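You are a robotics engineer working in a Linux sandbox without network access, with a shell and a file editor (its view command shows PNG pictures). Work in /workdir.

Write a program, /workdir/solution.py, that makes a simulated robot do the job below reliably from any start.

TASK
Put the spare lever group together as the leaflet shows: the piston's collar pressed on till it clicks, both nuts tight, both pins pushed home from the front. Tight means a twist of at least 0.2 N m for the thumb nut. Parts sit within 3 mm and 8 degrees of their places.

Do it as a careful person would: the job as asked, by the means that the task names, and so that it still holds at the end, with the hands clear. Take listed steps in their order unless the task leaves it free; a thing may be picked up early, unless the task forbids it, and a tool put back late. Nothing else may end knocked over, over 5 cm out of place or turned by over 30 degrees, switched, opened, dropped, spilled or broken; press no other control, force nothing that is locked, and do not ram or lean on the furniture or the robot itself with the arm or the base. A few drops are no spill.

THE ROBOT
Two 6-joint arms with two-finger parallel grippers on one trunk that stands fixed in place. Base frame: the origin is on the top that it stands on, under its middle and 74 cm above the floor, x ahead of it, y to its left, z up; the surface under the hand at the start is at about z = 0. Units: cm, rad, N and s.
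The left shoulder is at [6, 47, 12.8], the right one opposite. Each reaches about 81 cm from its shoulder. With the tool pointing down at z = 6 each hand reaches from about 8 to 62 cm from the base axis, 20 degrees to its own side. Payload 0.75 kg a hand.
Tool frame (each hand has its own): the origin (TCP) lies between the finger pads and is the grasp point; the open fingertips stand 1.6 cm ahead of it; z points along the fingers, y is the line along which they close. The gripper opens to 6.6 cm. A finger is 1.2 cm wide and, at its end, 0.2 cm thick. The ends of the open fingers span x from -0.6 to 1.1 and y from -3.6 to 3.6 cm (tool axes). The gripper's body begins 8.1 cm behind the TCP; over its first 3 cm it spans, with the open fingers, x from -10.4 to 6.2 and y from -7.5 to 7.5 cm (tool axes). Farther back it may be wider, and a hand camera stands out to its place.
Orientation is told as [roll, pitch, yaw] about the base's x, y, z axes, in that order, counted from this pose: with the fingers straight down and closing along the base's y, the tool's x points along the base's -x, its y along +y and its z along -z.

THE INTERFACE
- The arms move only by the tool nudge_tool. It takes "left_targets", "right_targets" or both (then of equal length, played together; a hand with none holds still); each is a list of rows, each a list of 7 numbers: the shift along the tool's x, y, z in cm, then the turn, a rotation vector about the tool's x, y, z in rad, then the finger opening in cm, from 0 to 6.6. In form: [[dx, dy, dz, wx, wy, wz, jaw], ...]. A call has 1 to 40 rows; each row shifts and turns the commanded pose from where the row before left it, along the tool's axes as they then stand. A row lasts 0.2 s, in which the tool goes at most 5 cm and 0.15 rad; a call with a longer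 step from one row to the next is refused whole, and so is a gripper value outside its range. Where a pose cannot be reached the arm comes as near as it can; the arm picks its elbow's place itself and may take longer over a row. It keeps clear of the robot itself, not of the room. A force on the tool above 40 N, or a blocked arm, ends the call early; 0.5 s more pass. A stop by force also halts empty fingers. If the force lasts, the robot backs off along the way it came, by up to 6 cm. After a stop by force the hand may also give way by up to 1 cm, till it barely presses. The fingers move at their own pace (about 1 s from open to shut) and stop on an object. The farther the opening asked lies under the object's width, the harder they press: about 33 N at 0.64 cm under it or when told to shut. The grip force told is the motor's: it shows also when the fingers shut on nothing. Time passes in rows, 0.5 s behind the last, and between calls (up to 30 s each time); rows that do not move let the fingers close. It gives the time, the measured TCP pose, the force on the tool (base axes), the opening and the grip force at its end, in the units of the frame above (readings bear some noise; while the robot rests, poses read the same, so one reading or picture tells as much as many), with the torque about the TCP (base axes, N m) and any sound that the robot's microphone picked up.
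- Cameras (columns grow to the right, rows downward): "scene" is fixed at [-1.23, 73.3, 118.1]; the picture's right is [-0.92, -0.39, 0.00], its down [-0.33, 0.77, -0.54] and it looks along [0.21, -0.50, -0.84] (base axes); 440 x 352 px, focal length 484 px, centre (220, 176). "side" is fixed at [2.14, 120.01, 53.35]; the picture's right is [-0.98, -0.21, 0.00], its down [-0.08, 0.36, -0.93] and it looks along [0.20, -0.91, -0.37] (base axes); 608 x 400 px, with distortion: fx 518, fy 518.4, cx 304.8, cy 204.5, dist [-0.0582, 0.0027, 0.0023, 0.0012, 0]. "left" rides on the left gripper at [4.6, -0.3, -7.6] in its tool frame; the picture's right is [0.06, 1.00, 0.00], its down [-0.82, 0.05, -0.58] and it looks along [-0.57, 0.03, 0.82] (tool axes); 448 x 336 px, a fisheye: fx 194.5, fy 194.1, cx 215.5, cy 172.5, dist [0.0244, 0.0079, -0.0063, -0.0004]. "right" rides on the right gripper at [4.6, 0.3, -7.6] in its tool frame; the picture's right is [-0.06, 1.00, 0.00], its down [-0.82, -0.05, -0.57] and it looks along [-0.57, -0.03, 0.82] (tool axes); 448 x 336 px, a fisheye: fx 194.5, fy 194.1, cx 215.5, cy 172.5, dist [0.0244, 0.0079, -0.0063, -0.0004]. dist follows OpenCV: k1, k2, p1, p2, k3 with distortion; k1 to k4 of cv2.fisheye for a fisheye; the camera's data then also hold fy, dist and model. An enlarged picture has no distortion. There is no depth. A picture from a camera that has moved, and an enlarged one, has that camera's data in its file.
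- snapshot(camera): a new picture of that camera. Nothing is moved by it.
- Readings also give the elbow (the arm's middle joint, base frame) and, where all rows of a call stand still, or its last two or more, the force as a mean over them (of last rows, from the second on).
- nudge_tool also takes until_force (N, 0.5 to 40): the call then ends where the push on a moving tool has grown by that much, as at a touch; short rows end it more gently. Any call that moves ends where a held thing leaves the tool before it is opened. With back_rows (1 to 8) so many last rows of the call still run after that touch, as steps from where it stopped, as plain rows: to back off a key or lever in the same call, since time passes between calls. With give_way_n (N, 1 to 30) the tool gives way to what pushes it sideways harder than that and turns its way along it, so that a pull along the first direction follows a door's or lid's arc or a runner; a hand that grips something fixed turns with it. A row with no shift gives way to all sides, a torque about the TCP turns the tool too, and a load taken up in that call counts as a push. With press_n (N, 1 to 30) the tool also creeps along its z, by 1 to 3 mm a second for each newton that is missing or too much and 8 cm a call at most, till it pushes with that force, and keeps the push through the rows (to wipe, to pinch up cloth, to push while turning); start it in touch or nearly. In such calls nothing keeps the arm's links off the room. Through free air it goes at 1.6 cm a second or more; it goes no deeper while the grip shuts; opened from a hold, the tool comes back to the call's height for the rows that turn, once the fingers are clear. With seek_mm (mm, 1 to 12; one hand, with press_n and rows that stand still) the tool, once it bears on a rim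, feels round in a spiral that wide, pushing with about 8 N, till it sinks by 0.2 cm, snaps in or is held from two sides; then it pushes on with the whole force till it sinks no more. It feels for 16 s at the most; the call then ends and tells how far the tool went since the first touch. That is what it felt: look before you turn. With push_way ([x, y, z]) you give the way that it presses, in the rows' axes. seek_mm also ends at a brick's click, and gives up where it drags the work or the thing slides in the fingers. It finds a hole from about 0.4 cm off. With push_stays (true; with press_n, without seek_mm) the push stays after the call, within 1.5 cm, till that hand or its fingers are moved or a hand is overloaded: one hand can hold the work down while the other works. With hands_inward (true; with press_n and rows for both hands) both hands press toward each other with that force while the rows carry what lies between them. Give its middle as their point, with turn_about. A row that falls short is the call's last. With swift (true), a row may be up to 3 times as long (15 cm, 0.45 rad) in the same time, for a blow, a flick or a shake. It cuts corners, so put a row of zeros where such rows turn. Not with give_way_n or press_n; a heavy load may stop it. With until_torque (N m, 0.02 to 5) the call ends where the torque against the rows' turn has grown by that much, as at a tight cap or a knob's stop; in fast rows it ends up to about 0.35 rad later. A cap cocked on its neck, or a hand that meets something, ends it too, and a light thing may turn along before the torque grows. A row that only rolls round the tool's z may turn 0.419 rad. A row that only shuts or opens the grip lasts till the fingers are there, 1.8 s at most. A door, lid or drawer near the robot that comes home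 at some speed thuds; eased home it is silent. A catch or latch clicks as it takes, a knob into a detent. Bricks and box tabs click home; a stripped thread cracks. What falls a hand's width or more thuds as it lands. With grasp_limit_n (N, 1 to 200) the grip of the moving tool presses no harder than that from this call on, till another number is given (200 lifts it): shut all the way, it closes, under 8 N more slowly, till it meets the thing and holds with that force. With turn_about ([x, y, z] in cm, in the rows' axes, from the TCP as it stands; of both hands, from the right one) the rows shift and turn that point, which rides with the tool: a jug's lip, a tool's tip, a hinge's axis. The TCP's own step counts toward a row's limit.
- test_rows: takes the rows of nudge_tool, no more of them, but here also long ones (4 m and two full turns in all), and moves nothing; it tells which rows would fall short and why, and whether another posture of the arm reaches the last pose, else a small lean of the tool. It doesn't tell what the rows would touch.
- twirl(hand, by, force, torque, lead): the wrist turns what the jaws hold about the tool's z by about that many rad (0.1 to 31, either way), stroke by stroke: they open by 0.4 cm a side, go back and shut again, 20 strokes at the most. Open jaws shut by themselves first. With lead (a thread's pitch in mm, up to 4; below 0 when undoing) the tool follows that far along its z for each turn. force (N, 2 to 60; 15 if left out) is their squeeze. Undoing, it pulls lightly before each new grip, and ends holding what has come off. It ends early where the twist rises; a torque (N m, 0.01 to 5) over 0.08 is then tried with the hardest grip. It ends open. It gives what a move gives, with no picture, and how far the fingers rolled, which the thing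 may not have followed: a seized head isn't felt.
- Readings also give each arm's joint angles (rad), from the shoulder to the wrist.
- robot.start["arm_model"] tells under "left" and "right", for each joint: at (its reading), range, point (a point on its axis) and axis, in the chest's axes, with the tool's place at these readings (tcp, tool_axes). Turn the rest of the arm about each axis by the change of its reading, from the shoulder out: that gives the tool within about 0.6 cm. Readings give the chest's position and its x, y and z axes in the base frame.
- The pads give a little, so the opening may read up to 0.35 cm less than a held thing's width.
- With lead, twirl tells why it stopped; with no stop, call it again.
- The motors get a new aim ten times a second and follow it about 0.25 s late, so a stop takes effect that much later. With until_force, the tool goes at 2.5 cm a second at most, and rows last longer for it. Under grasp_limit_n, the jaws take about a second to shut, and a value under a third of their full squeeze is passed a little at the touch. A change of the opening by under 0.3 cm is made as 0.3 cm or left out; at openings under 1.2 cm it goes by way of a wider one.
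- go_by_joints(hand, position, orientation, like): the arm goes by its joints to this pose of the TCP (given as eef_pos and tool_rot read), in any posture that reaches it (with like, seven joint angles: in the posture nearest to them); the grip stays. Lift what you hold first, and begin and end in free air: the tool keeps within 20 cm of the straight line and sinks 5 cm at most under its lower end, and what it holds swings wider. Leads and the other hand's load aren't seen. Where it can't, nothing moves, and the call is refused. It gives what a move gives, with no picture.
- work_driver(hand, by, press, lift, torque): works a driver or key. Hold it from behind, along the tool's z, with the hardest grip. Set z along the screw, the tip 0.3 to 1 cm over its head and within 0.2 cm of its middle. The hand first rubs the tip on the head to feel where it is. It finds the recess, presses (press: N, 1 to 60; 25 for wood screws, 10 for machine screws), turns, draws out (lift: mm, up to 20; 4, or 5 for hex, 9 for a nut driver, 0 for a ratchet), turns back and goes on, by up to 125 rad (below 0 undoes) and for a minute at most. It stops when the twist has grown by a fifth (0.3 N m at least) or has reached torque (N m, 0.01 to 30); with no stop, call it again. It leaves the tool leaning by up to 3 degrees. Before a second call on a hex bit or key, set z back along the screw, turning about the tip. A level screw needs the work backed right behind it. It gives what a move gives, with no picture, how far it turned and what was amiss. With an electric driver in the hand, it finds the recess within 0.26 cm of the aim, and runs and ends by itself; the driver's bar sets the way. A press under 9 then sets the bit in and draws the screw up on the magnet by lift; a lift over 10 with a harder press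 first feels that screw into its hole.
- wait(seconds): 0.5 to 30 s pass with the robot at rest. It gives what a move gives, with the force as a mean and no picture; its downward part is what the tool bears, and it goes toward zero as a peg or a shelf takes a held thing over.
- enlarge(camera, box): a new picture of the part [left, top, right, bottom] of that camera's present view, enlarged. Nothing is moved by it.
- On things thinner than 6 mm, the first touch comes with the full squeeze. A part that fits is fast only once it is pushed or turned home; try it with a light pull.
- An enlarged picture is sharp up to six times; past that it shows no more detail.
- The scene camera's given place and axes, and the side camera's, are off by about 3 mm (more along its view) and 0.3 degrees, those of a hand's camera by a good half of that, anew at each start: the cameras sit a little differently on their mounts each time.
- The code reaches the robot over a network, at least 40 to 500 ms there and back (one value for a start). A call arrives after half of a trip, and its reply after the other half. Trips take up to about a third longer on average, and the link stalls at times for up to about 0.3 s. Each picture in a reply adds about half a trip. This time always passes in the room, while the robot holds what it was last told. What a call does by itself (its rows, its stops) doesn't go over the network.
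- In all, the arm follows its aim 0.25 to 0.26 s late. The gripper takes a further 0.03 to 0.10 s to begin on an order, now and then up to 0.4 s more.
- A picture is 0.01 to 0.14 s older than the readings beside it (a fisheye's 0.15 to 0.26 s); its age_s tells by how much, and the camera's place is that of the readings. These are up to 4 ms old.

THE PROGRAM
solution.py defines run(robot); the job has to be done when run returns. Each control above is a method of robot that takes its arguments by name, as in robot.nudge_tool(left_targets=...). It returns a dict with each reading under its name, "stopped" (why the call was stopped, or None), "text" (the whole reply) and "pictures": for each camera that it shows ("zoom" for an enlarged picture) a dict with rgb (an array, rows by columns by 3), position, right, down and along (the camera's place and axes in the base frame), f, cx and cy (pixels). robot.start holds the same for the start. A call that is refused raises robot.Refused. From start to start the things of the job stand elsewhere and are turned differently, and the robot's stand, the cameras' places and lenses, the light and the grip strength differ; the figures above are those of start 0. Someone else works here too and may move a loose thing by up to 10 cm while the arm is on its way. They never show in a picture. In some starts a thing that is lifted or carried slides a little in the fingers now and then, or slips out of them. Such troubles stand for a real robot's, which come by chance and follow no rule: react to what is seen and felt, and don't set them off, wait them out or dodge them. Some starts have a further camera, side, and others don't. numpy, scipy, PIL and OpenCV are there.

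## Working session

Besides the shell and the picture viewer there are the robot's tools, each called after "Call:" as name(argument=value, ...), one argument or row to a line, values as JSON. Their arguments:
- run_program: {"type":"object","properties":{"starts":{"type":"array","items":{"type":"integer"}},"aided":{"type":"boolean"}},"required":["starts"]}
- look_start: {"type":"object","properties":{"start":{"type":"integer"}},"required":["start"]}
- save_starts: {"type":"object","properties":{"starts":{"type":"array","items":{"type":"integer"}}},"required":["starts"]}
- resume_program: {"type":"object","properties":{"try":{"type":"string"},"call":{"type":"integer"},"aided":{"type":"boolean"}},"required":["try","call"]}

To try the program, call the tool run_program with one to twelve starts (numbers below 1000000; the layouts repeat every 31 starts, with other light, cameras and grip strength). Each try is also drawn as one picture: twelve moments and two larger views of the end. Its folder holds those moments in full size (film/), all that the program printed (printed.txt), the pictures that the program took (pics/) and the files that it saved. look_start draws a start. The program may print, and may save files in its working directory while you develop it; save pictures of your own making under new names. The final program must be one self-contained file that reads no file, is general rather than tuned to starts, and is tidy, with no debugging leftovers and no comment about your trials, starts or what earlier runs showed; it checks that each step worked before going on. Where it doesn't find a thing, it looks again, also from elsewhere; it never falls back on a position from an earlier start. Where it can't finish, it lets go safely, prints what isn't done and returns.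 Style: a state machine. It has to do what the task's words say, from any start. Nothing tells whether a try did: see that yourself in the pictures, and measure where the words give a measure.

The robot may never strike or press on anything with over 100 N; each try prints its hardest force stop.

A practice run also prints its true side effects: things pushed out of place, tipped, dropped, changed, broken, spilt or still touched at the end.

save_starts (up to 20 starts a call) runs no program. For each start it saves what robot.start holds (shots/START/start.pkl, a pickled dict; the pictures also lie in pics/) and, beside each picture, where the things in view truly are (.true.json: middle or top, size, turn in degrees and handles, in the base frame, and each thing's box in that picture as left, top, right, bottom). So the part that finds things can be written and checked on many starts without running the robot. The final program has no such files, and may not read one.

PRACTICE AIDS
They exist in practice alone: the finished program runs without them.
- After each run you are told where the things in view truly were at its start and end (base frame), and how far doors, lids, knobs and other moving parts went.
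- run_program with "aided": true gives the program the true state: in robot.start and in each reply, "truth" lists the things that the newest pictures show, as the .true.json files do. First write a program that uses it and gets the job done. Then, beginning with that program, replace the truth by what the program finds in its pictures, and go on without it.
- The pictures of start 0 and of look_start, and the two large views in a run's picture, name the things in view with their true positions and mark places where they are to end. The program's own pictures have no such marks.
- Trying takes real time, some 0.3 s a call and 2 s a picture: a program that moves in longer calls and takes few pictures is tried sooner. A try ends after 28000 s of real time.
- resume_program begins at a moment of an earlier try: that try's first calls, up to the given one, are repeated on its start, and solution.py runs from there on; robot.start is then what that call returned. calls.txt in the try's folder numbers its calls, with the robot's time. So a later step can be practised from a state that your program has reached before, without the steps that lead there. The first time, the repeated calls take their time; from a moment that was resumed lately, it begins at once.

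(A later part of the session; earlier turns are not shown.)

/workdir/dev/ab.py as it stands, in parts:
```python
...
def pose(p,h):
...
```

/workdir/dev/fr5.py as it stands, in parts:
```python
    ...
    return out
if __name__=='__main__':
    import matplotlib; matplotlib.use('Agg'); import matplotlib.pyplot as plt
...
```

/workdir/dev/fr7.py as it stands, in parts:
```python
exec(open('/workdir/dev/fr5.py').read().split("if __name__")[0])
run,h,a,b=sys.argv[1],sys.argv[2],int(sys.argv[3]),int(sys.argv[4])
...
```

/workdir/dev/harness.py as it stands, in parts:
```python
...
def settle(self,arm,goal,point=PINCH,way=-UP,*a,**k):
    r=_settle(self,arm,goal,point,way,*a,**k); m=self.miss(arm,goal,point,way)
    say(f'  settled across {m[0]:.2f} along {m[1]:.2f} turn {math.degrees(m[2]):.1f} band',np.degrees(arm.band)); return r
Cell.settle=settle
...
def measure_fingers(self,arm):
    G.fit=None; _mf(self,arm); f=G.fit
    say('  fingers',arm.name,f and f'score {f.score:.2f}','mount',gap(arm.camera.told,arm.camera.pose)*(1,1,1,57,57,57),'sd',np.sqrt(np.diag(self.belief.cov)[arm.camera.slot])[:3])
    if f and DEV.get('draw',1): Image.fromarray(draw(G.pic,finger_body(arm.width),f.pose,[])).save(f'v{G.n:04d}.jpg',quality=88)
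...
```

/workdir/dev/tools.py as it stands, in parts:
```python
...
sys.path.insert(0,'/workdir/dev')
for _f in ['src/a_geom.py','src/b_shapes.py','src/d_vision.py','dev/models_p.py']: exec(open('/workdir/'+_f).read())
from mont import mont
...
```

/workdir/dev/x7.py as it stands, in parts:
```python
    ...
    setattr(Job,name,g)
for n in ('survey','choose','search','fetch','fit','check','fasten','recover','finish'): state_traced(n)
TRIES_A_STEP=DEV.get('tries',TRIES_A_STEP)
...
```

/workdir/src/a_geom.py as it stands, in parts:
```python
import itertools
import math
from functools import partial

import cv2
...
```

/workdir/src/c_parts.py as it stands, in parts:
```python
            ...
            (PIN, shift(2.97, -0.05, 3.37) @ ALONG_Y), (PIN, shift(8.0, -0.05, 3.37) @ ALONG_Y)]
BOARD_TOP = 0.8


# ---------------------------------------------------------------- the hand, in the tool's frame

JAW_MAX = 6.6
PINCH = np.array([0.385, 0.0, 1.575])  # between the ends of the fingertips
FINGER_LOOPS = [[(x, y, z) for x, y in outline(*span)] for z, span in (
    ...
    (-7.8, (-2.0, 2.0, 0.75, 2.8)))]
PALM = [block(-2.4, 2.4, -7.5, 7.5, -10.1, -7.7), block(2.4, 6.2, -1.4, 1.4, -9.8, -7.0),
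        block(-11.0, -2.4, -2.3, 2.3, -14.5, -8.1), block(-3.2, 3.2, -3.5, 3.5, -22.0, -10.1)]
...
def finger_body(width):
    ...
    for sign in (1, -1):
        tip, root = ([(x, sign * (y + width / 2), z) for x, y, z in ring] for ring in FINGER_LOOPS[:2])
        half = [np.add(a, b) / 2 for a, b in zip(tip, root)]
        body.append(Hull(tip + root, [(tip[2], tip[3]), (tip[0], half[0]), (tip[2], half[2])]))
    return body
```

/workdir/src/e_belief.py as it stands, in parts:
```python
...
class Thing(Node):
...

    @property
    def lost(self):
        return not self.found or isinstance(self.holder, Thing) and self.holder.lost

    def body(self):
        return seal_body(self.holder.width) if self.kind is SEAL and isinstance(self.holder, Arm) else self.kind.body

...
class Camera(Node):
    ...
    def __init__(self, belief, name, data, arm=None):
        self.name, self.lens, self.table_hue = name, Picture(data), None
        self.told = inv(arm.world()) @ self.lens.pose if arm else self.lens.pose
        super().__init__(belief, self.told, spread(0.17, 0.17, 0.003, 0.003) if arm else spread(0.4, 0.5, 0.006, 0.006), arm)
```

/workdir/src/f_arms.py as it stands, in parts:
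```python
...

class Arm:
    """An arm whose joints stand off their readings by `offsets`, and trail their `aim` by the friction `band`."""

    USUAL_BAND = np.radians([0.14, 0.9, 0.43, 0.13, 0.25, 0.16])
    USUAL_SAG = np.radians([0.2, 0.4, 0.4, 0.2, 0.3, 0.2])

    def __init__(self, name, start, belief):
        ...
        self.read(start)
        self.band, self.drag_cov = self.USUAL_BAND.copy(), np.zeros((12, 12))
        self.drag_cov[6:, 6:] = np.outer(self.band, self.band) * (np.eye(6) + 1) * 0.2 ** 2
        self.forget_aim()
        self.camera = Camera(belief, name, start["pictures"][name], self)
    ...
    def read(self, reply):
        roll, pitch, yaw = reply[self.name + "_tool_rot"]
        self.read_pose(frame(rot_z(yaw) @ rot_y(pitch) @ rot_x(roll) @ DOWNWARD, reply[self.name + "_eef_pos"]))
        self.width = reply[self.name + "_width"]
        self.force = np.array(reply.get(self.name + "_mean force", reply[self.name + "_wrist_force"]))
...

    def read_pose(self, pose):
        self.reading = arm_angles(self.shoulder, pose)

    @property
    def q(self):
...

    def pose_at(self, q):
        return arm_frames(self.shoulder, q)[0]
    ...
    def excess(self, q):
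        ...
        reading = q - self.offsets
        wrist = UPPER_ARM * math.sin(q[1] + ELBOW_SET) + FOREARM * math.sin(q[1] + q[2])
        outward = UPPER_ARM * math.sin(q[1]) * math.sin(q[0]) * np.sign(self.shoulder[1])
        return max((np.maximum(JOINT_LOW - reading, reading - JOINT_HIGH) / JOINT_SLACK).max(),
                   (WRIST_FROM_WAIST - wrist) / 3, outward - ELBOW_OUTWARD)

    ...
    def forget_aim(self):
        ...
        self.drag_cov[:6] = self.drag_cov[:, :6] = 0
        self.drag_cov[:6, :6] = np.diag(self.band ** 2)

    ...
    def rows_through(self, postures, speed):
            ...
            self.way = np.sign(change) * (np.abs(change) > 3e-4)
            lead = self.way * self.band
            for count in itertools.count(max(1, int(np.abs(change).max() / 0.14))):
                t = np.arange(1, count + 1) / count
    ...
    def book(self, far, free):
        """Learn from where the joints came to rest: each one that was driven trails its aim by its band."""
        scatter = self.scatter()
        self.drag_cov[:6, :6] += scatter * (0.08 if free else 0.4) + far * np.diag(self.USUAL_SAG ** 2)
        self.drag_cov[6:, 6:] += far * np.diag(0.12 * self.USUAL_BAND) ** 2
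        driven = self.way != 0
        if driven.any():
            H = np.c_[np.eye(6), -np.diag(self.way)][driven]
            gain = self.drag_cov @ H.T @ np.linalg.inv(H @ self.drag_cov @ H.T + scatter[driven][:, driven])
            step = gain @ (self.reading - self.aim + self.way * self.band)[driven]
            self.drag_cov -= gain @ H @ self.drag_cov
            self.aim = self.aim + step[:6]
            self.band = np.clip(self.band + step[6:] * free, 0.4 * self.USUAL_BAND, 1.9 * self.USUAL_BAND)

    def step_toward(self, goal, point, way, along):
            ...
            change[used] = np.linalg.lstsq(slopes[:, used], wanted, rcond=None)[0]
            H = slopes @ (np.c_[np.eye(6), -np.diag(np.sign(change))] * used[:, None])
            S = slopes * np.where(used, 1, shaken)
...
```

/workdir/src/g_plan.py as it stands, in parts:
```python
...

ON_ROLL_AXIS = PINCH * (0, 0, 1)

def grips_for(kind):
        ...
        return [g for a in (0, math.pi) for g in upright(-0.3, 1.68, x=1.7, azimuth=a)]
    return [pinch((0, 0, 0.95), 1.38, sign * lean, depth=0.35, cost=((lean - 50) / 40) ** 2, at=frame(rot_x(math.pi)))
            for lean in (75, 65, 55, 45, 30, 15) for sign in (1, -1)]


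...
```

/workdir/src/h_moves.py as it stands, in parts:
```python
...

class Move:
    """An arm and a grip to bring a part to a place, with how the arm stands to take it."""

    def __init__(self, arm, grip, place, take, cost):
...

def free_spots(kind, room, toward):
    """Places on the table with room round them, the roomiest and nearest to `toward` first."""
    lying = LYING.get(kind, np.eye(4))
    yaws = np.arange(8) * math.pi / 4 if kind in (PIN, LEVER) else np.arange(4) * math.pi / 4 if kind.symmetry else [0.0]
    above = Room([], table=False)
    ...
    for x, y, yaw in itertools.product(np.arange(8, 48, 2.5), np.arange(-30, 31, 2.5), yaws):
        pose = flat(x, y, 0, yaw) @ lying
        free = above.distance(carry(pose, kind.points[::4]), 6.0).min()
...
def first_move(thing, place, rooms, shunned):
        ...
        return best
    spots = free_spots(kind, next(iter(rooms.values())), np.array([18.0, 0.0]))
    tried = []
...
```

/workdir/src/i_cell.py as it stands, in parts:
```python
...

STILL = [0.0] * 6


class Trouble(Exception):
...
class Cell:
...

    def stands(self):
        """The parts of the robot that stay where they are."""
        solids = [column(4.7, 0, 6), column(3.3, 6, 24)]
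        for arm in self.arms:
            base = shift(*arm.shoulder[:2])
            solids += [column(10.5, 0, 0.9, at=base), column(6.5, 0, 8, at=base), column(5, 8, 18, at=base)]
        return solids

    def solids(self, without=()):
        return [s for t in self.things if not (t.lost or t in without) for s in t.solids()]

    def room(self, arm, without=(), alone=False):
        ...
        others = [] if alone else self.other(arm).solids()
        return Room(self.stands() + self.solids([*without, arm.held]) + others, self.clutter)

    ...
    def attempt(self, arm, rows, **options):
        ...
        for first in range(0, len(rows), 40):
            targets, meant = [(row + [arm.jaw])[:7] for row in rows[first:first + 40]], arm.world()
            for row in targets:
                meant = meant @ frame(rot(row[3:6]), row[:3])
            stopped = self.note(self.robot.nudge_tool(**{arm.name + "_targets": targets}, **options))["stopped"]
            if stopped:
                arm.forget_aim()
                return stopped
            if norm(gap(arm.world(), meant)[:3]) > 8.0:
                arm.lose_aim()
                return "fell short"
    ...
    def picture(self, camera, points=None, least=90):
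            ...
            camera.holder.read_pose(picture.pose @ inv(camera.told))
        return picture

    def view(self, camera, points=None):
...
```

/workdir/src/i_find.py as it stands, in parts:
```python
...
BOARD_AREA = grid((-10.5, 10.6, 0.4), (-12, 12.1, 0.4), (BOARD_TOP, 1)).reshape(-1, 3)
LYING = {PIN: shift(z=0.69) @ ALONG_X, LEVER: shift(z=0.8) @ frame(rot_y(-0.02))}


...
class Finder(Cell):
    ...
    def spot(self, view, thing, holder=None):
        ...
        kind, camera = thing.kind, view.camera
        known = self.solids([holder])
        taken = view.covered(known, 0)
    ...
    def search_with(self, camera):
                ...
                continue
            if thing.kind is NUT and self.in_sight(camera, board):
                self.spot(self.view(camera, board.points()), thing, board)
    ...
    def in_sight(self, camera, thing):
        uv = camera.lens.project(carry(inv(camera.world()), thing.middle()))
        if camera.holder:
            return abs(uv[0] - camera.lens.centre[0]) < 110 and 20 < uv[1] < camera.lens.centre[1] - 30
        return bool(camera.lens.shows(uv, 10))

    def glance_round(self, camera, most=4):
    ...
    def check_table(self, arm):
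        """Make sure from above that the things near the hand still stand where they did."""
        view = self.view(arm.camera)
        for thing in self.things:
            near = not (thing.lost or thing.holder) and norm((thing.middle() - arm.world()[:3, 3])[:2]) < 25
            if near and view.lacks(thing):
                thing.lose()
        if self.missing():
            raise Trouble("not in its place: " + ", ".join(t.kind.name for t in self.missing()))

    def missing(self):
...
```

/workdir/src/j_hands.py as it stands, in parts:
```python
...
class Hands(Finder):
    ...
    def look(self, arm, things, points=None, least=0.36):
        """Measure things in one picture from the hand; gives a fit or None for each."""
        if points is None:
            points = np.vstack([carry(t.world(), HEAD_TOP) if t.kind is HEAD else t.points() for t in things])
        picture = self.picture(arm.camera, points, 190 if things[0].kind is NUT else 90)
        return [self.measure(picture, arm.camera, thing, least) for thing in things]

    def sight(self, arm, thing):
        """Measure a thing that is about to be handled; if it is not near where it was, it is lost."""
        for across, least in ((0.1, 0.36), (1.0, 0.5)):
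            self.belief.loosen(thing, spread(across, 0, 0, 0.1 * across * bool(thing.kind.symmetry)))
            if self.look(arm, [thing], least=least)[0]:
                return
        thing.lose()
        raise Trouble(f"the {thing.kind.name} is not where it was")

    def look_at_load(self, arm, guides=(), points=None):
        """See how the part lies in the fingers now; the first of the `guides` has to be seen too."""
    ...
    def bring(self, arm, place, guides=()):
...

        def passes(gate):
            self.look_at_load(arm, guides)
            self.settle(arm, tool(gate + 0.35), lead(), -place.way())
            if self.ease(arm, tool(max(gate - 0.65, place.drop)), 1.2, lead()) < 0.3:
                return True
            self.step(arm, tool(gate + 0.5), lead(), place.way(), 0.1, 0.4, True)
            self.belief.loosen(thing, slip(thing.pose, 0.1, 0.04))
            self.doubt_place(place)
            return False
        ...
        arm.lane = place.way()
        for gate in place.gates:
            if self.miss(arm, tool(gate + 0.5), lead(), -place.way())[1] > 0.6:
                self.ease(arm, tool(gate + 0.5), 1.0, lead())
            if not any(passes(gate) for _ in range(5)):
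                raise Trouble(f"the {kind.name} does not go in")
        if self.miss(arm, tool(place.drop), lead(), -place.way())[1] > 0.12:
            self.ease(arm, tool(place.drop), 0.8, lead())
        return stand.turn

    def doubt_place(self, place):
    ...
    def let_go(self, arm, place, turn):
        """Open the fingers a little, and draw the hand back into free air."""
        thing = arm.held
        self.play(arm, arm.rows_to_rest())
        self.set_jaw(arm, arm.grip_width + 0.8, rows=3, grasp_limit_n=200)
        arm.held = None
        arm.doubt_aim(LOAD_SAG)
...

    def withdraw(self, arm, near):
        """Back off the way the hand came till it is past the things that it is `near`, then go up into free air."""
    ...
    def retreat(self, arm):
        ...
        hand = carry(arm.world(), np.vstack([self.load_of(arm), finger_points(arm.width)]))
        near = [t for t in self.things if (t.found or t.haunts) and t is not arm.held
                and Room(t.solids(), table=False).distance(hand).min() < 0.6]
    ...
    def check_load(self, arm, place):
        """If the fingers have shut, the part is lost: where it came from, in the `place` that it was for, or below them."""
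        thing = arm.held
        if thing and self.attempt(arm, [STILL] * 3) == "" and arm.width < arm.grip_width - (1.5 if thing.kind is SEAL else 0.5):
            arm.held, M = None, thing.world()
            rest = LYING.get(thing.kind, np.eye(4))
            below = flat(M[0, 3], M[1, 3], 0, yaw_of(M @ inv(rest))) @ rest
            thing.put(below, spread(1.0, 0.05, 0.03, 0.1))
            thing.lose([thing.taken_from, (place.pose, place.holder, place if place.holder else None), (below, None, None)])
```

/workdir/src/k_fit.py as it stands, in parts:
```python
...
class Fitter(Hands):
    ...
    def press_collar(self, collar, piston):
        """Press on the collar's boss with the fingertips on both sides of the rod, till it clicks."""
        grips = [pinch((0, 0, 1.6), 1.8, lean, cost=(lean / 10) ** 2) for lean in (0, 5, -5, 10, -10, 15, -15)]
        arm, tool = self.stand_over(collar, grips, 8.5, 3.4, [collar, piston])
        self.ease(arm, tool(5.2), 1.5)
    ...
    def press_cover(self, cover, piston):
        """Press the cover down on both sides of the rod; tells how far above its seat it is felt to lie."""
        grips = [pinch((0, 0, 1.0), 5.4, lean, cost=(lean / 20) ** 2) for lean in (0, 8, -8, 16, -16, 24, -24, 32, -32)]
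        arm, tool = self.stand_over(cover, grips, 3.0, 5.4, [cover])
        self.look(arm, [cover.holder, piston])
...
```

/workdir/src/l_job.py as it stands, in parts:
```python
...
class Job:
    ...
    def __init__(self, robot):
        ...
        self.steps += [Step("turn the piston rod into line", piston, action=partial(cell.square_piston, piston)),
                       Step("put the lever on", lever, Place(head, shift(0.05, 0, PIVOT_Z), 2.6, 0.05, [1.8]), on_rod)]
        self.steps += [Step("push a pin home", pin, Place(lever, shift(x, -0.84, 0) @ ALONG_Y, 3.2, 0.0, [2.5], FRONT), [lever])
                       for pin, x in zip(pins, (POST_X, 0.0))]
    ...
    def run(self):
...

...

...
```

```bash
cd /workdir; cat > dev/ab2.py <<'E'
exec(open('/workdir/dev/ab.py').read().split('for run in')[0])
for run in sys.argv[1:]:
    C=pickle.load(open(f'/workdir/runs/{run}/calls.pkl','rb')); F=[f for f in sorted(glob.glob(f'/workdir/runs/{run}/pics/*.json'),key=lambda f:int(f.split('/')[-1].split('_')[0])) if '/000_' not in f and 'true' not in f]
    it=iter(F); last=None; D={'left':[],'right':[]}
    for n,name,k,r in C:
        if name=='nudge_tool': last=r
        elif name in('snapshot','enlarge'):
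            f=next(it,None)
            if f and k['camera'] in D and last: h=k['camera']; D[h].append((n,pose(last,h),cam(f)))
    for h,d in D.items():
        A=np.vstack([np.c_[T[:3,:3],EYE] for n,T,Cm in d]); b=np.concatenate([Cm[:3,3]-T[:3,3] for n,T,Cm in d])
        x=np.linalg.lstsq(A,b,rcond=None)[0]; r=(A@x-b).reshape(-1,3)
        R0=d[0][1][:3,:3].T@d[0][2][:3,:3]; g=np.concatenate([rotvec(Cm[:3,:3]@(T[:3,:3]@R0).T) for n,T,Cm in d]); y=np.linalg.lstsq(A,g,rcond=None)[0]
        print(run,h[0],'tool',x[:3],'base',x[3:],'res',r.std(0),'p95',np.percentile(np.abs(r),95,axis=0),'rot base',np.degrees(y[3:]),'res',np.degrees((A@y-g).std()).round(3))
E
python3 dev/ab2.py 045_start27 045_start3 045_start4 045_start8 045_start12 045_start17 045_start26
```

```text
045_start27 l tool [ 4.64 -0.28 -7.61] base [-0.13 -0.01 -0.04] res [0.02 0.02 0.03] p95 [0.03 0.04 0.05] rot base [-0.01  0.11  0.02] res 0.044
045_start27 r tool [ 4.65  0.27 -7.61] base [-0.05  0.07  0.03] res [0.02 0.02 0.02] p95 [0.03 0.03 0.04] rot base [-0.02  0.11  0.04] res 0.036
045_start3 l tool [ 4.65 -0.28 -7.61] base [ 0.03 -0.11 -0.03] res [0.02 0.02 0.03] p95 [0.03 0.03 0.05] rot base [ 0.    0.06 -0.02] res 0.045
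045_start3 r tool [ 4.64  0.28 -7.6 ] base [-0.05 -0.06  0.02] res [0.02 0.02 0.02] p95 [0.04 0.03 0.04] rot base [ 0.01  0.05 -0.02] res 0.041
045_start4 l tool [ 4.65 -0.28 -7.62] base [-0.06  0.08 -0.03] res [0.02 0.01 0.02] p95 [0.03 0.03 0.03] rot base [-0.03 -0.05  0.01] res 0.038
045_start4 r tool [ 4.65  0.28 -7.6 ] base [0.02 0.06 0.02] res [0.02 0.02 0.02] p95 [0.03 0.03 0.04] rot base [-0.04 -0.04  0.02] res 0.039
045_start8 l tool [ 4.64 -0.28 -7.61] base [-0.13 -0.02 -0.03] res [0.01 0.02 0.02] p95 [0.03 0.03 0.04] rot base [0.01 0.06 0.02] res 0.042
045_start8 r tool [ 4.64  0.28 -7.61] base [-0.06  0.06  0.02] res [0.02 0.02 0.03] p95 [0.04 0.04 0.05] rot base [0.02 0.06 0.02] res 0.048
045_start12 l tool [ 4.64 -0.28 -7.61] base [ 0.03 -0.14 -0.03] res [0.02 0.02 0.02] p95 [0.03 0.04 0.03] rot base [0.05 0.07 0.04] res 0.037
045_start12 r tool [ 4.64  0.28 -7.61] base [-0.07 -0.07  0.02] res [0.02 0.02 0.04] p95 [0.04 0.04 0.06] rot base [0.05 0.08 0.03] res 0.044
045_start17 l tool [ 4.65 -0.28 -7.64] base [-0.14 -0.04 -0.06] res [0.02 0.02 0.02] p95 [0.03 0.04 0.04] rot base [ 0.07  0.   -0.05] res 0.043
045_start17 r tool [ 4.64  0.28 -7.6 ] base [-0.07  0.06  0.04] res [0.02 0.02 0.04] p95 [0.04 0.03 0.06] rot base [ 0.07 -0.01 -0.02] res 0.039
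045_start26 l tool [ 4.65 -0.27 -7.61] base [ 0.06 -0.12 -0.04] res [0.02 0.03 0.03] p95 [0.04 0.04 0.04] rot base [ 0.07 -0.03  0.02] res 0.044
045_start26 r tool [ 4.64  0.28 -7.6 ] base [-0.04 -0.08  0.03] res [0.02 0.02 0.03] p95 [0.04 0.04 0.05] rot base [ 0.07 -0.02  0.01] res 0.042
```

```bash
cd /workdir; cat > dev/fr8.py <<'E'
exec(open('/workdir/dev/fr5.py').read().split("if __name__")[0])
import glob
from scipy.optimize import least_squares
R={1:[],2:[],0:[],4:[]}
for run in sorted(glob.glob('/workdir/runs/04[345]_*')):
    run=run.split('/')[-1]
    for h in ('left','right'):
        D=chain(run,h)
        for a,b in zip(D,D[1:]):
            if a['seg']!=b['seg'] or b['n']>1000: continue
            for j in R:
                def last(d):
                    p=d['path'][:,j]; s=np.diff(p); s=s[np.abs(s)>1e-4]
                    return np.sign(s[-1]) if len(s) else np.sign(d['daim'][j])
                sa,sb=np.sign(a['dq'][j]),np.sign(b['dq'][j])
                if abs(a['dq'][j])>0.008 and abs(b['dq'][j])>0.008 and len(b['path'])<12 and last(a)==sa and last(b)==sb and sa!=sb:
                    def feat(q):
                        P,pts,_=arm_frames(np.zeros(3),q); rad=rot_z(q[0])[:,0]
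                        return np.array([1,UPPER_ARM*math.sin(q[1]+ELBOW_SET),FOREARM*math.sin(q[1]+q[2]),P[:3,2]@rad*HAND])
                    e=(b['q']-b['aim'])[j]-(a['q']-a['aim'])[j]
                    R[j].append((run[4:]+h[0],(feat(a['q'])+feat(b['q']))/2,-math.degrees(e)*sb/2))
for j,rows in R.items():
    keys=sorted({r[0] for r in rows}); K=np.array([keys.index(r[0]) for r in rows]); X=np.array([r[1] for r in rows]); y=np.array([r[2] for r in rows])
    for cols in ([0],[0,1,2,3],'w'):
        A=np.c_[X[:,0],X[:,1]+X[:,2]] if cols=='w' else X[:,cols]; n=A.shape[1]
        f=lambda p: np.r_[(A@p[:n])*(1+p[n:][K])-y,p[n:]*0.5]
        s=least_squares(f,np.r_[0.5,np.zeros(n-1+len(keys))],loss='soft_l1',f_scale=0.1); r=s.fun[:len(y)]
        print('joint',j,cols,len(y),np.round(s.x[:n],4).tolist(),'mad',(1.48*np.median(np.abs(r))).round(3),'grades',(1+s.x[n:]).round(2) if cols=='w' else '')
E
python3 dev/fr8.py
```

```text
joint 1 [0] 320 [0.8381] mad 0.265 grades 
joint 1 [0, 1, 2, 3] 320 [0.5348, 0.0192, 0.008, 0.0077] mad 0.114 grades 
joint 1 w 320 [0.212, 0.0194] mad 0.118 grades [1.05 0.98 0.96 0.88 0.92 1.12 0.92 1.09 1.06 1.08 1.03 0.91 0.89 1.01 0.9  1.05 0.91 1.1 ]
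joint 2 [0] 397 [0.3953] mad 0.211 grades 
joint 2 [0, 1, 2, 3] 397 [0.2386, -0.0013, 0.0058, 0.0019] mad 0.218 grades 
joint 2 w 397 [0.4236, -0.0007] mad 0.21 grades [0.84 0.91 1.1  0.73 0.97 0.91 1.32 1.09 1.04 0.8  1.12 0.68 0.83 1.03 1.07 0.94 1.09 1.03]
joint 0 [0] 76 [0.0505] mad 0.109 grades 
joint 0 [0, 1, 2, 3] 76 [-0.2995, 0.0019, 0.0121, 0.0042] mad 0.082 grades 
joint 0 w 76 [-0.0214, 0.0025] mad 0.095 grades [1.   0.99 1.01 1.02 0.97 1.01 0.97 0.97 1.05]
joint 4 [0] 373 [0.1379] mad 0.175 grades 
joint 4 [0, 1, 2, 3] 373 [0.1679, -0.0005, -0.0008, -0.001] mad 0.176 grades 
joint 4 w 373 [0.1666, -0.0007] mad 0.177 grades [1.05 0.92 0.75 0.54 1.05 0.97 1.35 0.86 0.9  0.94 1.05 1.04 1.05 0.84 1.1  1.   1.01 1.07]
```

```bash
cd /workdir; cat dev/ed.py; cat dev/p1.py; cat > /tmp/e.py <<'E'
exec(open('/workdir/dev/ed.py').read())
# ---- arms
sub('f_arms.py','''class Arm:
    """An arm whose joints stand off their readings by `offsets`, and trail their `aim` by the friction `band`."""

    USUAL_BAND = np.radians([0.14, 0.9, 0.43, 0.13, 0.25, 0.16])
''','''def wrist_reach(q):
    return UPPER_ARM * math.sin(q[1] + ELBOW_SET) + FOREARM * math.sin(q[1] + q[2])


def usual_band(q):
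    """How far friction lets each joint trail its aim; at the shoulder that grows with the weight that it bears."""
    return np.radians([0.14, 0.21 + 0.0194 * wrist_reach(q), 0.43, 0.13, 0.22, 0.16])


class Arm:
    """An arm whose joints stand off their readings by `offsets`, and trail their `aim` by `friction` usual bands."""

''')
sub('f_arms.py','''        self.band, self.drag_cov = self.USUAL_BAND.copy(), np.zeros((12, 12))
        self.drag_cov[6:, 6:] = np.outer(self.band, self.band) * (np.eye(6) + 1) * 0.2 ** 2
''','''        self.friction, self.drag_cov = np.ones(6), np.zeros((12, 12))
        self.drag_cov[6:, 6:] = np.diag([0.2, 0.08, 0.2, 0.2, 0.2, 0.2]) ** 2 + 0.1 ** 2
''')
sub('f_arms.py','''        self.read_pose(frame(rot_z(yaw) @ rot_y(pitch) @ rot_x(roll) @ DOWNWARD, reply[self.name + "_eef_pos"]))
''','''        pose = frame(rot_z(yaw) @ rot_y(pitch) @ rot_x(roll) @ DOWNWARD, reply[self.name + "_eef_pos"])
        self.reading = arm_angles(self.shoulder, pose)
''')
sub('f_arms.py','''    def read_pose(self, pose):
        self.reading = arm_angles(self.shoulder, pose)

''','')
sub('f_arms.py','''    def pose_at(self, q):''','''    def band(self, q):
        return self.friction * usual_band(q)

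    def pose_at(self, q):''')
sub('f_arms.py','''        wrist = UPPER_ARM * math.sin(q[1] + ELBOW_SET) + FOREARM * math.sin(q[1] + q[2])
''','')
sub('f_arms.py','(WRIST_FROM_WAIST - wrist) / 3','(WRIST_FROM_WAIST - wrist_reach(q)) / 3')
sub('f_arms.py','np.diag(self.band ** 2)','np.diag(self.band(self.q) ** 2)')
sub('f_arms.py','lead = self.way * self.band\n','lead = self.way * self.band(q)\n')
sub('f_arms.py','''        self.drag_cov[6:, 6:] += far * np.diag(0.12 * self.USUAL_BAND) ** 2
''','''        self.drag_cov[6:, 6:] += far * np.diag([0.12, 0.05, 0.12, 0.12, 0.12, 0.12]) ** 2
''')
sub('f_arms.py','H = np.c_[np.eye(6), -np.diag(self.way)][driven]','H = np.c_[np.eye(6), -np.diag(self.way * usual_band(self.q))][driven]')
sub('f_arms.py','self.way * self.band)[driven]','self.way * self.band(self.q))[driven]')
sub('f_arms.py','self.band = np.clip(self.band + step[6:] * free, 0.4 * self.USUAL_BAND, 1.9 * self.USUAL_BAND)','self.friction = np.clip(self.friction + step[6:] * free, 0.4, 1.9)')
sub('f_arms.py','''        scatter = self.scatter()
        shaken = np.clip(1 - 0.6 * self.band / np''','''        scatter, usual = self.scatter(), usual_band(self.q)
        shaken = np.clip(1 - 0.6 * self.band(self.q) / np''')
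sub('f_arms.py','-np.diag(np.sign(change))] * used','-np.diag(np.sign(change) * usual)] * used')
# ---- cell
sub('i_cell.py','''        if camera.holder:
            camera.holder.read_pose(picture.pose @ inv(camera.told))
        return picture
''','''        return picture
''')
sub('i_cell.py','''        if points is None:
            picture = Picture(self.robot.snapshot(camera=camera.name)["pictures"][camera.name])
        else:
            lens = camera.lens
            uv = lens.project(carry(inv(camera.world()), points))
            low, high = uv.min(0) - 8, uv.max(0) + 8
            grow = np.maximum(least - (high - low), 0) / 2
            limits = ((lens.centre - (130, 170), lens.centre + (130, 110)) if lens.lens == "fisheye"
                      else ((0, 0), (lens.width, lens.height)))
            low = np.clip(low - grow, np.maximum(limits[0], 0), np.subtract(limits[1], least))
            high = np.clip(high + grow, low + least, limits[1])
            reply = self.robot.enlarge(camera=camera.name, box=[int(v) for v in (*low, *high)])
            picture = Picture(reply["pictures"]["zoom"])
        return picture
''','''        if points is None:
            return Picture(self.robot.snapshot(camera=camera.name)["pictures"][camera.name])
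        lens = camera.lens
        uv = lens.project(carry(inv(camera.world()), points))
        low, high = uv.min(0) - 8, uv.max(0) + 8
        grow = np.maximum(least - (high - low), 0) / 2
        limits = ((lens.centre - (130, 170), lens.centre + (130, 110)) if lens.lens == "fisheye"
                  else ((0, 0), (lens.width, lens.height)))
        low = np.clip(low - grow, np.maximum(limits[0], 0), np.subtract(limits[1], least))
        high = np.clip(high + grow, low + least, limits[1])
        return Picture(self.robot.enlarge(camera=camera.name, box=[int(v) for v in (*low, *high)])["pictures"]["zoom"])
''')
sub('i_cell.py','''    def stands(self):
        """The parts of the robot that stay where they are."""
        solids = [column(4.7, 0, 6), column(3.3, 6, 24)]
        for arm in self.arms:
            base = shift(*arm.shoulder[:2])
            solids += [column(10.5, 0, 0.9, at=base), column(6.5, 0, 8, at=base), column(5, 8, 18, at=base)]
        return solids

    def solids(self, without=()):
        return [s for t in self.things if not (t.lost or t in without) for s in t.solids()]
''','''    def stands(self, margin=0.0):
        """The parts of the robot that stay where they are."""
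        solids = [column(4.7 + margin, 0, 6), column(3.3 + margin, 6, 24)]
        for arm in self.arms:
            at = shift(*arm.shoulder[:2])
            solids += [column(10.5, 0, 0.9, at=at), column(6.5 + margin, 0, 8, at=at), column(5 + margin, 8, 18, at=at)]
        return solids

    def solids(self, without=()):
        """The solids of the things; one that is lost may still be where it was."""
        return [s for t in self.things if t.placed and t not in without for s in t.solids()]
''')
sub('i_cell.py','Room(self.stands() + self.solids([*without','Room(self.stands(BODY_MARGIN) + self.solids([*without')
sub('i_cell.py','STILL = [0.0] * 6\n','STILL = [0.0] * 6\nBODY_MARGIN = 3.3  # the robot keeps its hands about this far from its own body\n')
sub('i_cell.py','''            targets, meant = [(row + [arm.jaw])[:7] for row in rows[first:first + 40]], arm.world()
            for row in targets:
                meant = meant @ frame(rot(row[3:6]), row[:3])
            stopped = self.note(self.robot.nudge_tool(**{arm.name + "_targets": targets}, **options))["stopped"]
            if stopped:
                arm.forget_aim()
                return stopped
            if norm(gap(arm.world(), meant)[:3]) > 8.0:
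''','''            targets = [(row + [arm.jaw])[:7] for row in rows[first:first + 40]]
            reply = self.note(self.robot.nudge_tool(**{arm.name + "_targets": targets}, **options))
            if reply["stopped"]:
                arm.forget_aim()
                return reply["stopped"]
            if "out of reach" in reply["text"]:
''')
# ---- belief
sub('e_belief.py','''    def body(self):
        return seal_body''','''    @property
    def placed(self):
        return bool(self.found or self.haunts) and (not isinstance(self.holder, Thing) or self.holder.placed)

    def body(self):
        return seal_body''')
sub('e_belief.py','''        self.told = inv(arm.world()) @ self.lens.pose if arm else self.lens.pose
        super().__init__(belief, self.told, spread(0.17, 0.17, 0.003, 0.003) if arm else spread(0.4, 0.5, 0.006, 0.006), arm)
''','''        if arm:
            super().__init__(belief, inv(arm.world()) @ self.lens.pose, spread(0.2, 0.17, 0.003, 0.003), arm)
        else:
            super().__init__(belief, self.lens.pose, spread(0.4, 0.5, 0.006, 0.006))
''')
sub('c_parts.py','''        tip, root = ([(x, sign * (y + width / 2), z) for x, y, z in ring] for ring in FINGER_LOOPS[:2])
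        half = [np.add(a, b) / 2 for a, b in zip(tip, root)]
        body.append(Hull(tip + root, [(tip[2], tip[3]), (tip[0], half[0]), (tip[2], half[2])]))
''','''        tip, root, *rest = ([(x, sign * (y + width / 2), z) for x, y, z in ring] for ring in [*FINGER_LOOPS, KNUCKLE])
        half = [np.add(a, b) / 2 for a, b in zip(tip, root)]
        body += [Hull(tip + root, [(tip[2], tip[3]), (tip[0], half[0]), (tip[2], half[2])]), Hull(sum(rest, root))]
''')
sub('c_parts.py','PALM = [block(-2.4','KNUCKLE = [(2.4, 0.8, -3.9), (2.4, 2.8, -3.9)]\nPALM = [block(-2.4')
# ---- finding
sub('i_find.py','known = self.solids([holder])','known = self.solids([holder, *(t for t in self.things if t.lost)])')
sub('i_find.py','''        view = self.view(arm.camera)
        for thing in self.things:
            near = not (thing.lost or thing.holder) and norm((thing.middle() - arm.world()[:3, 3])[:2]) < 25
            if near and view.lacks(thing):
                thing.lose()
        if self.missing():
            raise Trouble("not in its place: " + ", ".join(t.kind.name for t in self.missing()))
''','''        view = self.view(arm.camera)
        near = [t for t in self.things if not (t.lost or t.holder) and norm((t.middle() - arm.world()[:3, 3])[:2]) < 25]
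        gone = [thing for thing in near if view.lacks(thing)]
        for thing in gone:
            thing.lose()
        if gone:
            raise Trouble("not in its place: " + ", ".join(thing.kind.name for thing in gone))
''')
sub('i_find.py','''            if thing.kind is NUT and self.in_sight(camera, board):''','''            may_be_on_board = thing.kind is NUT or thing.haunts and thing.kind not in (HEAD, BOARD)
            if may_be_on_board and board.found and self.in_sight(camera, board):''')
sub('j_hands.py','if (t.found or t.haunts) and t is not arm.held','if t.placed and t is not arm.held')
E
python3 /tmp/e.py; sed -i 's/np.degrees(arm.band))/arm.friction)/; s/gap(arm.camera.told,arm.camera.pose)\*(1,1,1,57,57,57)/arm.camera.pose[:3,3]/' dev/harness.py; grep -n "told\|\.band\b" src/*.py dev/harness.py
```

```text
def sub(f,a,b,n=1):
    f='/workdir/src/'+f if '/' not in f else f
    s=open(f).read(); assert s.count(a)>=1,(f,a); assert n==0 or s.count(a)==n,(f,a,s.count(a)); open(f,'w').write(s.replace(a,b))
exec(open('/workdir/dev/off.py').read())
# plan and route all steps offline on all layouts; clutter from the true boxes
def job_for(lay):
    job=Job(Fake(lay)); cell=job.cell; T=truths(lay); used=[]
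    for t in cell.things[:10]:
        c=[x for x in T if NAMES.get(x['name']) is t.kind and not any(x is u for u in used)]
        if not c and t.kind is BOARD:
            cv=[x for x in T if x['name'] in('cylinder cover','hand lever')][0]; t.put(true_pose(cv)@inv(ON_BOARD[cv['name']=='hand lever'][1]),spread(.1,.1,.01,.01)); continue
        if not c: t.put(shift(*((-2+5*(t is cell.things[9]),-9,.8) if t.kind is NUT else (20,20,0))),spread(.1,.1,.01,.01),cell.things[1] if t.kind is NUT else None); continue
        used.append(c[0]); P=true_pose(c[0]); b=cell.things[1]
        t.put(inv(b.world())@P,spread(.1,.1,.01,.01),b) if t.kind is NUT else t.put(P,spread(.1,.1,.01,.01))
    cell.clutter=BoxClutter(T)
    for a in cell.arms: a.reading=station(a,*STATIONS[0])
    return job
def plan_all(job,line):
    cell=job.cell
    for s in job.steps:
        if s.place:
            for k in range(2):
                t0=time.time(); m=first_move(s.thing,s.place,cell.rooms(s.thing),[])
                line+=f" {s.thing.kind.name[:2]}:"+(f"{m.arm.name[0]}{m.cost:.1f}{'' if m.place is s.place else 'R'}" if m else 'NONE')+(f"({time.time()-t0:.0f}s)" if time.time()-t0>4 else '')
                if not m: break
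                a=m.arm; m.leave=stand_to_leave(a,s.thing.kind,m.place,m.grip,cell.rooms(s.thing)[a],30); cell.other(a).reading=station(cell.other(a),*STATIONS[0])-cell.other(a).offsets; room=cell.room(a); load=carry(inv(m.grip.pose),s.thing.kind.points)
                if route(a,m.take.way[-1],wide_for(m.grip),room,NO_LOAD) is None: line+='!1'
                a.reading=m.take.way[-1]-a.offsets
                if route(a,m.leave.way[-1],m.grip.width,cell.room(a,[s.thing]),load) is None: line+='!2'
                a.reading=m.leave.way[-1]-a.offsets
                if route(a,station(a,*STATIONS[0]),6.6,cell.room(a,[s.thing]),NO_LOAD) is None: line+='!3'
                if m.place is s.place: break
                s.thing.put(m.place.pose,spread(.1,.1,.01,.01))
            s.thing.put(s.place.pose,spread(.1,.1,.01,.01),s.place.holder,s.place)
        elif 'down' in s.text:
            s.thing.pose[2,3]=10.6; st=[(a,*x) for a in cell.arms for x in [cell.turning_stand(a,s.thing)] if x]
            line+=' turn:'+(','.join(f"{a.name[0]}{math.degrees(math.pi-tilt_of(a.pose_at(q))):.0f}/{sp:.1f}" for a,q,sp in st) or 'NONE')
    print(line,flush=True)
if __name__=='__main__':
    for d in sys.argv[1:]:
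        if 'start' in d:
            job=restore(f'/workdir/runs/{d}/ck_00.pkl',None); plan_all(job,d)
        else: plan_all(job_for(int(d)),d)
src/f_arms.py:123:        self.drag_cov[:6, :6] = np.diag(self.band(self.q) ** 2)
src/f_arms.py:140:            lead = self.way * self.band(q)
src/f_arms.py:171:            step = gain @ (self.reading - self.aim + self.way * self.band(self.q))[driven]
src/f_arms.py:189:        shaken = np.clip(1 - 0.6 * self.band(self.q) / np.sqrt(np.diag(scatter)), 0, 1)
```

```bash
cd /workdir; cat > /tmp/e.py <<'E'
exec(open('/workdir/dev/ed.py').read())
sub('j_hands.py','''        def passes(gate):
            self.look_at_load(arm, guides)
            self.settle(arm, tool(gate + 0.35), lead(), -place.way())
            if self.ease(arm, tool(max(gate - 0.65, place.drop)), 1.2, lead()) < 0.3:
                return True
            self.step(arm, tool(gate + 0.5), lead(), place.way(), 0.1, 0.4, True)
            self.belief.loosen(thing, slip(thing.pose, 0.1, 0.04))
''','''        def reaches(distance, step, within):
            there = self.miss(arm, tool(distance), lead(), -place.way())[1] < 0.15
            return there or self.ease(arm, tool(distance), step, lead()) < within

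        def passes(gate, end):
            self.look_at_load(arm, guides)
            self.settle(arm, tool(gate + 0.35), lead(), -place.way())
            if reaches(max(gate - 0.65, end), 1.2, 0.3) and reaches(end, 0.9, 0.5):
                return True
            self.ease(arm, tool(min(gate + 1.2, place.back)), 1.2, lead())
            self.belief.loosen(thing, slip(thing.pose, 0.1, 0.04))
''')
sub('j_hands.py','''        for gate in place.gates:
            if self.miss(arm, tool(gate + 0.5), lead(), -place.way())[1] > 0.6:
                self.ease(arm, tool(gate + 0.5), 1.0, lead())
            if not any(passes(gate) for _ in range(5)):
                raise Trouble(f"the {kind.name} does not go in")
        if self.miss(arm, tool(place.drop), lead(), -place.way())[1] > 0.12:
            self.ease(arm, tool(place.drop), 0.8, lead())
        return stand.turn
''','''        for gate, end in zip(place.gates, [gate + 0.6 for gate in place.gates[1:]] + [place.drop]):
            if not any(passes(gate, end) for _ in range(5)):
                raise Trouble(f"the {kind.name} does not go in")
        if not place.gates:
            reaches(place.drop, 0.8, 0.5)
        return stand.turn
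''')
sub('j_hands.py','''    def withdraw(self, arm, near):''','''    def set_down(self, arm, anyhow=False):
        """Set the held part down on a free spot in its pose of rest, or `anyhow` as it hangs; tells whether it was."""
        thing, room = arm.held, self.room(arm, alone=True)
        with suppress(Trouble):
            self.look_at_load(arm)
        grip, hanging = Grip(inv(thing.pose), arm.width, 0), frame(DOWNWARD) @ thing.pose
        hanging[:3, 3] -= carry(hanging, thing.kind.points).min(0)
        for rest, limit in itertools.product([rest_of(thing.kind)] + [hanging] * anyhow, (2.0, 30.0)):
            for spot in free_spots(thing.kind, rest, room, thing.middle()[:2])[::7]:
                stand = stand_to_leave(arm, thing.kind, spot, grip, room, limit)
                if stand:
                    self.approach(arm, stand.way[-1])
                    self.ease(arm, spot.world(spot.drop) @ stand.turn @ grip.pose, 0.9)
                    self.let_go(arm, spot, stand.turn)
                    return True
        return False

    def withdraw(self, arm, near):''')
sub('j_hands.py','''        """If the fingers have shut, the part is lost: where it came from, in the `place` that it was for, or below them."""
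        thing = arm.held
        if thing and self.attempt(arm, [STILL] * 3) == "" and arm.width < arm.grip_width - (1.5 if thing.kind is SEAL else 0.5):
            arm.held, M = None, thing.world()
            rest = LYING.get(thing.kind, np.eye(4))
            below = flat(M[0, 3], M[1, 3], 0, yaw_of(M @ inv(rest))) @ rest
            thing.put(below, spread(1.0, 0.05, 0.03, 0.1))
            thing.lose([thing.taken_from, (place.pose, place.holder, place if place.holder else None), (below, None, None)])
''','''        """If the fingers have shut, the part has gone on into the `place` that it was entering, or else it is lost."""
        thing = arm.held
        if not thing or self.attempt(arm, [STILL] * 3) or arm.width > arm.grip_width - (1.5 if thing.kind is SEAL else 0.5):
            return
        arm.held, M, rest = None, thing.world(), rest_of(thing.kind)
        below = flat(M[0, 3], M[1, 3], 0, yaw_of(M @ inv(rest))) @ rest
        thing.put(place.pose, spread(0.05, 0.05, 0.005, 0.02), place.holder, place if place.holder else None)
        if not place.has_entered(M):
            thing.lose([thing.taken_from, thing.whereabouts(), (below, None, None)])
''')
sub('h_moves.py','''

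class Move:''','''
    def has_entered(self, pose):
        """Whether a part at this pose is past the first gate."""
        off = (pose - self.world())[:3, 3]
        along = off @ self.way()
        return bool(self.gates) and along < self.gates[0] - 0.3 and norm(off - along * self.way()) < 0.8


class Move:''')
sub('h_moves.py','''def free_spots(kind, room, toward):
    """Places on the table with room round them, the roomiest and nearest to `toward` first."""
    lying = LYING.get(kind, np.eye(4))
''','''def free_spots(kind, rest, room, toward):
    """Places on the table for a part in this pose of `rest`, the roomiest and nearest to `toward` first."""
''')
sub('h_moves.py','flat(x, y, 0, yaw) @ lying','flat(x, y, 0, yaw) @ rest')
sub('h_moves.py','free_spots(kind, next(','free_spots(kind, rest_of(kind), next(')
sub('i_find.py','LYING = {PIN: shift(z=0.69) @ ALONG_X, LEVER: shift(z=0.8) @ frame(rot_y(-0.02))}\n','')
sub('i_find.py','LYING.get(kind, np.eye(4))','rest_of(kind)')
sub('i_find.py','LYING.get(thing.kind, np.eye(4))','rest_of(thing.kind)')
sub('c_parts.py','''BOARD_TOP = 0.8
''','''BOARD_TOP = 0.8


def rest_of(kind):
    """How a part lies on a level top."""
    return {PIN: shift(z=0.69) @ ALONG_X, LEVER: shift(z=0.8) @ frame(rot_y(-0.02))}.get(kind, np.eye(4))
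''')
sub('a_geom.py','import math\n','import math\nfrom contextlib import suppress\n')
# pins: prefer the grips in which the camera sees the tip
sub('g_plan.py','''    return [pinch((0, 0, 0.95), 1.38, sign * lean, depth=0.35, cost=((lean - 50) / 40) ** 2, at=frame(rot_x(math.pi)))
            for lean in (75, 65, 55, 45, 30, 15) for sign in (1, -1)]
''','''    return [pinch((0, 0, 0.95), 1.38, sign * lean, depth=0.35, cost=((lean - 50) / 40) ** 2 + tip_hidden,
                  at=frame(rot_x(math.pi))) for lean in (75, 65, 55, 45, 30, 15) for sign, tip_hidden in ((-1, 0), (1, 0.7))]
''')
sub('g_plan.py','''ON_ROLL_AXIS = PINCH''','''def pokes(z, width, leans):
    """Poses of the open fingers in which the lower corners of their ends bear on a face at height z."""
    return [pinch((0, 0, z), width, lean, cost=(lean / 16) ** 2, ends=PINCH - (0.45 * np.clip(lean / 10, -1, 1), 0, 0))
            for lean in leans]


ON_ROLL_AXIS = PINCH''')
sub('k_fit.py','''        grips = [pinch((0, 0, 1.6), 1.8, lean, cost=(lean / 10) ** 2) for lean in (0, 5, -5, 10, -10, 15, -15)]
        arm, tool = self.stand_over(collar, grips, 8.5''','''        arm, tool = self.stand_over(collar, pokes(1.6, 1.8, range(-30, 31, 5)), 8.5''')
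sub('k_fit.py','''        grips = [pinch((0, 0, 1.0), 5.4, lean, cost=(lean / 20) ** 2) for lean in (0, 8, -8, 16, -16, 24, -24, 32, -32)]
        arm, tool = self.stand_over(cover, grips, 3.0''','''        arm, tool = self.stand_over(cover, pokes(1.0, 5.4, range(-40, 41, 8)), 3.0''')
# job
sub('l_job.py','''3.2, 0.0, [2.5], FRONT), [lever])
                       for pin''','''3.7, 0.0, [2.5], FRONT),
                            [lever, head]) for pin''')
sub('l_job.py','shift(0.05, 0, PIVOT_Z)','shift(0.08, 0, PIVOT_Z)')
sub('l_job.py','''                self.state = None if self.state == self.finish else self.recover
''','''                self.state = {self.give_up: self.finish, self.finish: None}.get(self.state, self.recover)
''')
sub('l_job.py','''        self.step = step = next((step for step in self.steps if not step.done), None)
        if step is None or step.troubles >= TRIES_A_STEP:
            self.step = step or self.steps[-1]
            return self.finish
''','''        if all(step.done for step in self.steps):
            return self.finish
        self.step = step = next(step for step in self.steps if not step.done)
        if step.troubles >= TRIES_A_STEP:
            return self.give_up
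''')
sub('l_job.py','''        self.step.troubles += 1
        return self.fetch
''','''        self.step.troubles += 1
        return self.fetch if self.step.troubles < TRIES_A_STEP else self.give_up
''')
sub('l_job.py','''        if self.step.troubles > TRIES_A_STEP + 2:
            return self.finish
''','''        if self.step.troubles > TRIES_A_STEP + 2:
            return self.give_up
''')
sub('l_job.py','''            if arm.held and self.step.troubles % 2 == 0:
                self.set_down(arm)
''','''            thing = arm.held
            if thing and self.step.troubles % 2 == 0 and cell.set_down(arm):
                cell.sight(arm, thing)
''')
s=open('/workdir/src/l_job.py').read(); a=s.index('    def set_down(self, arm):'); b=s.index('def run(robot):')
open('/workdir/src/l_job.py','w').write(s[:a]+'''    def give_up(self):
        for arm in self.cell.arms:
            if arm.held:
                self.cell.set_down(arm, anyhow=True)
        return self.finish

    def finish(self):
        for arm in self.cell.arms:
            self.cell.park(arm)


'''+s[b:])
E
python3 /tmp/e.py; sed -i "s/'recover','finish')/'recover','give_up','finish')/" dev/x7.py; python3 - <<'E'
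exec(open('/workdir/dev/off.py').read())
for g in grips_for(PIN)[:4]: print(inv(g.pose)[:3,2].round(2),g.cost)
E
```

```text
[0.97 0.   0.26] 0.390625
[-0.97  0.    0.26] 1.090625
[0.91 0.   0.42] 0.140625
[-0.91  0.    0.42] 0.840625
```

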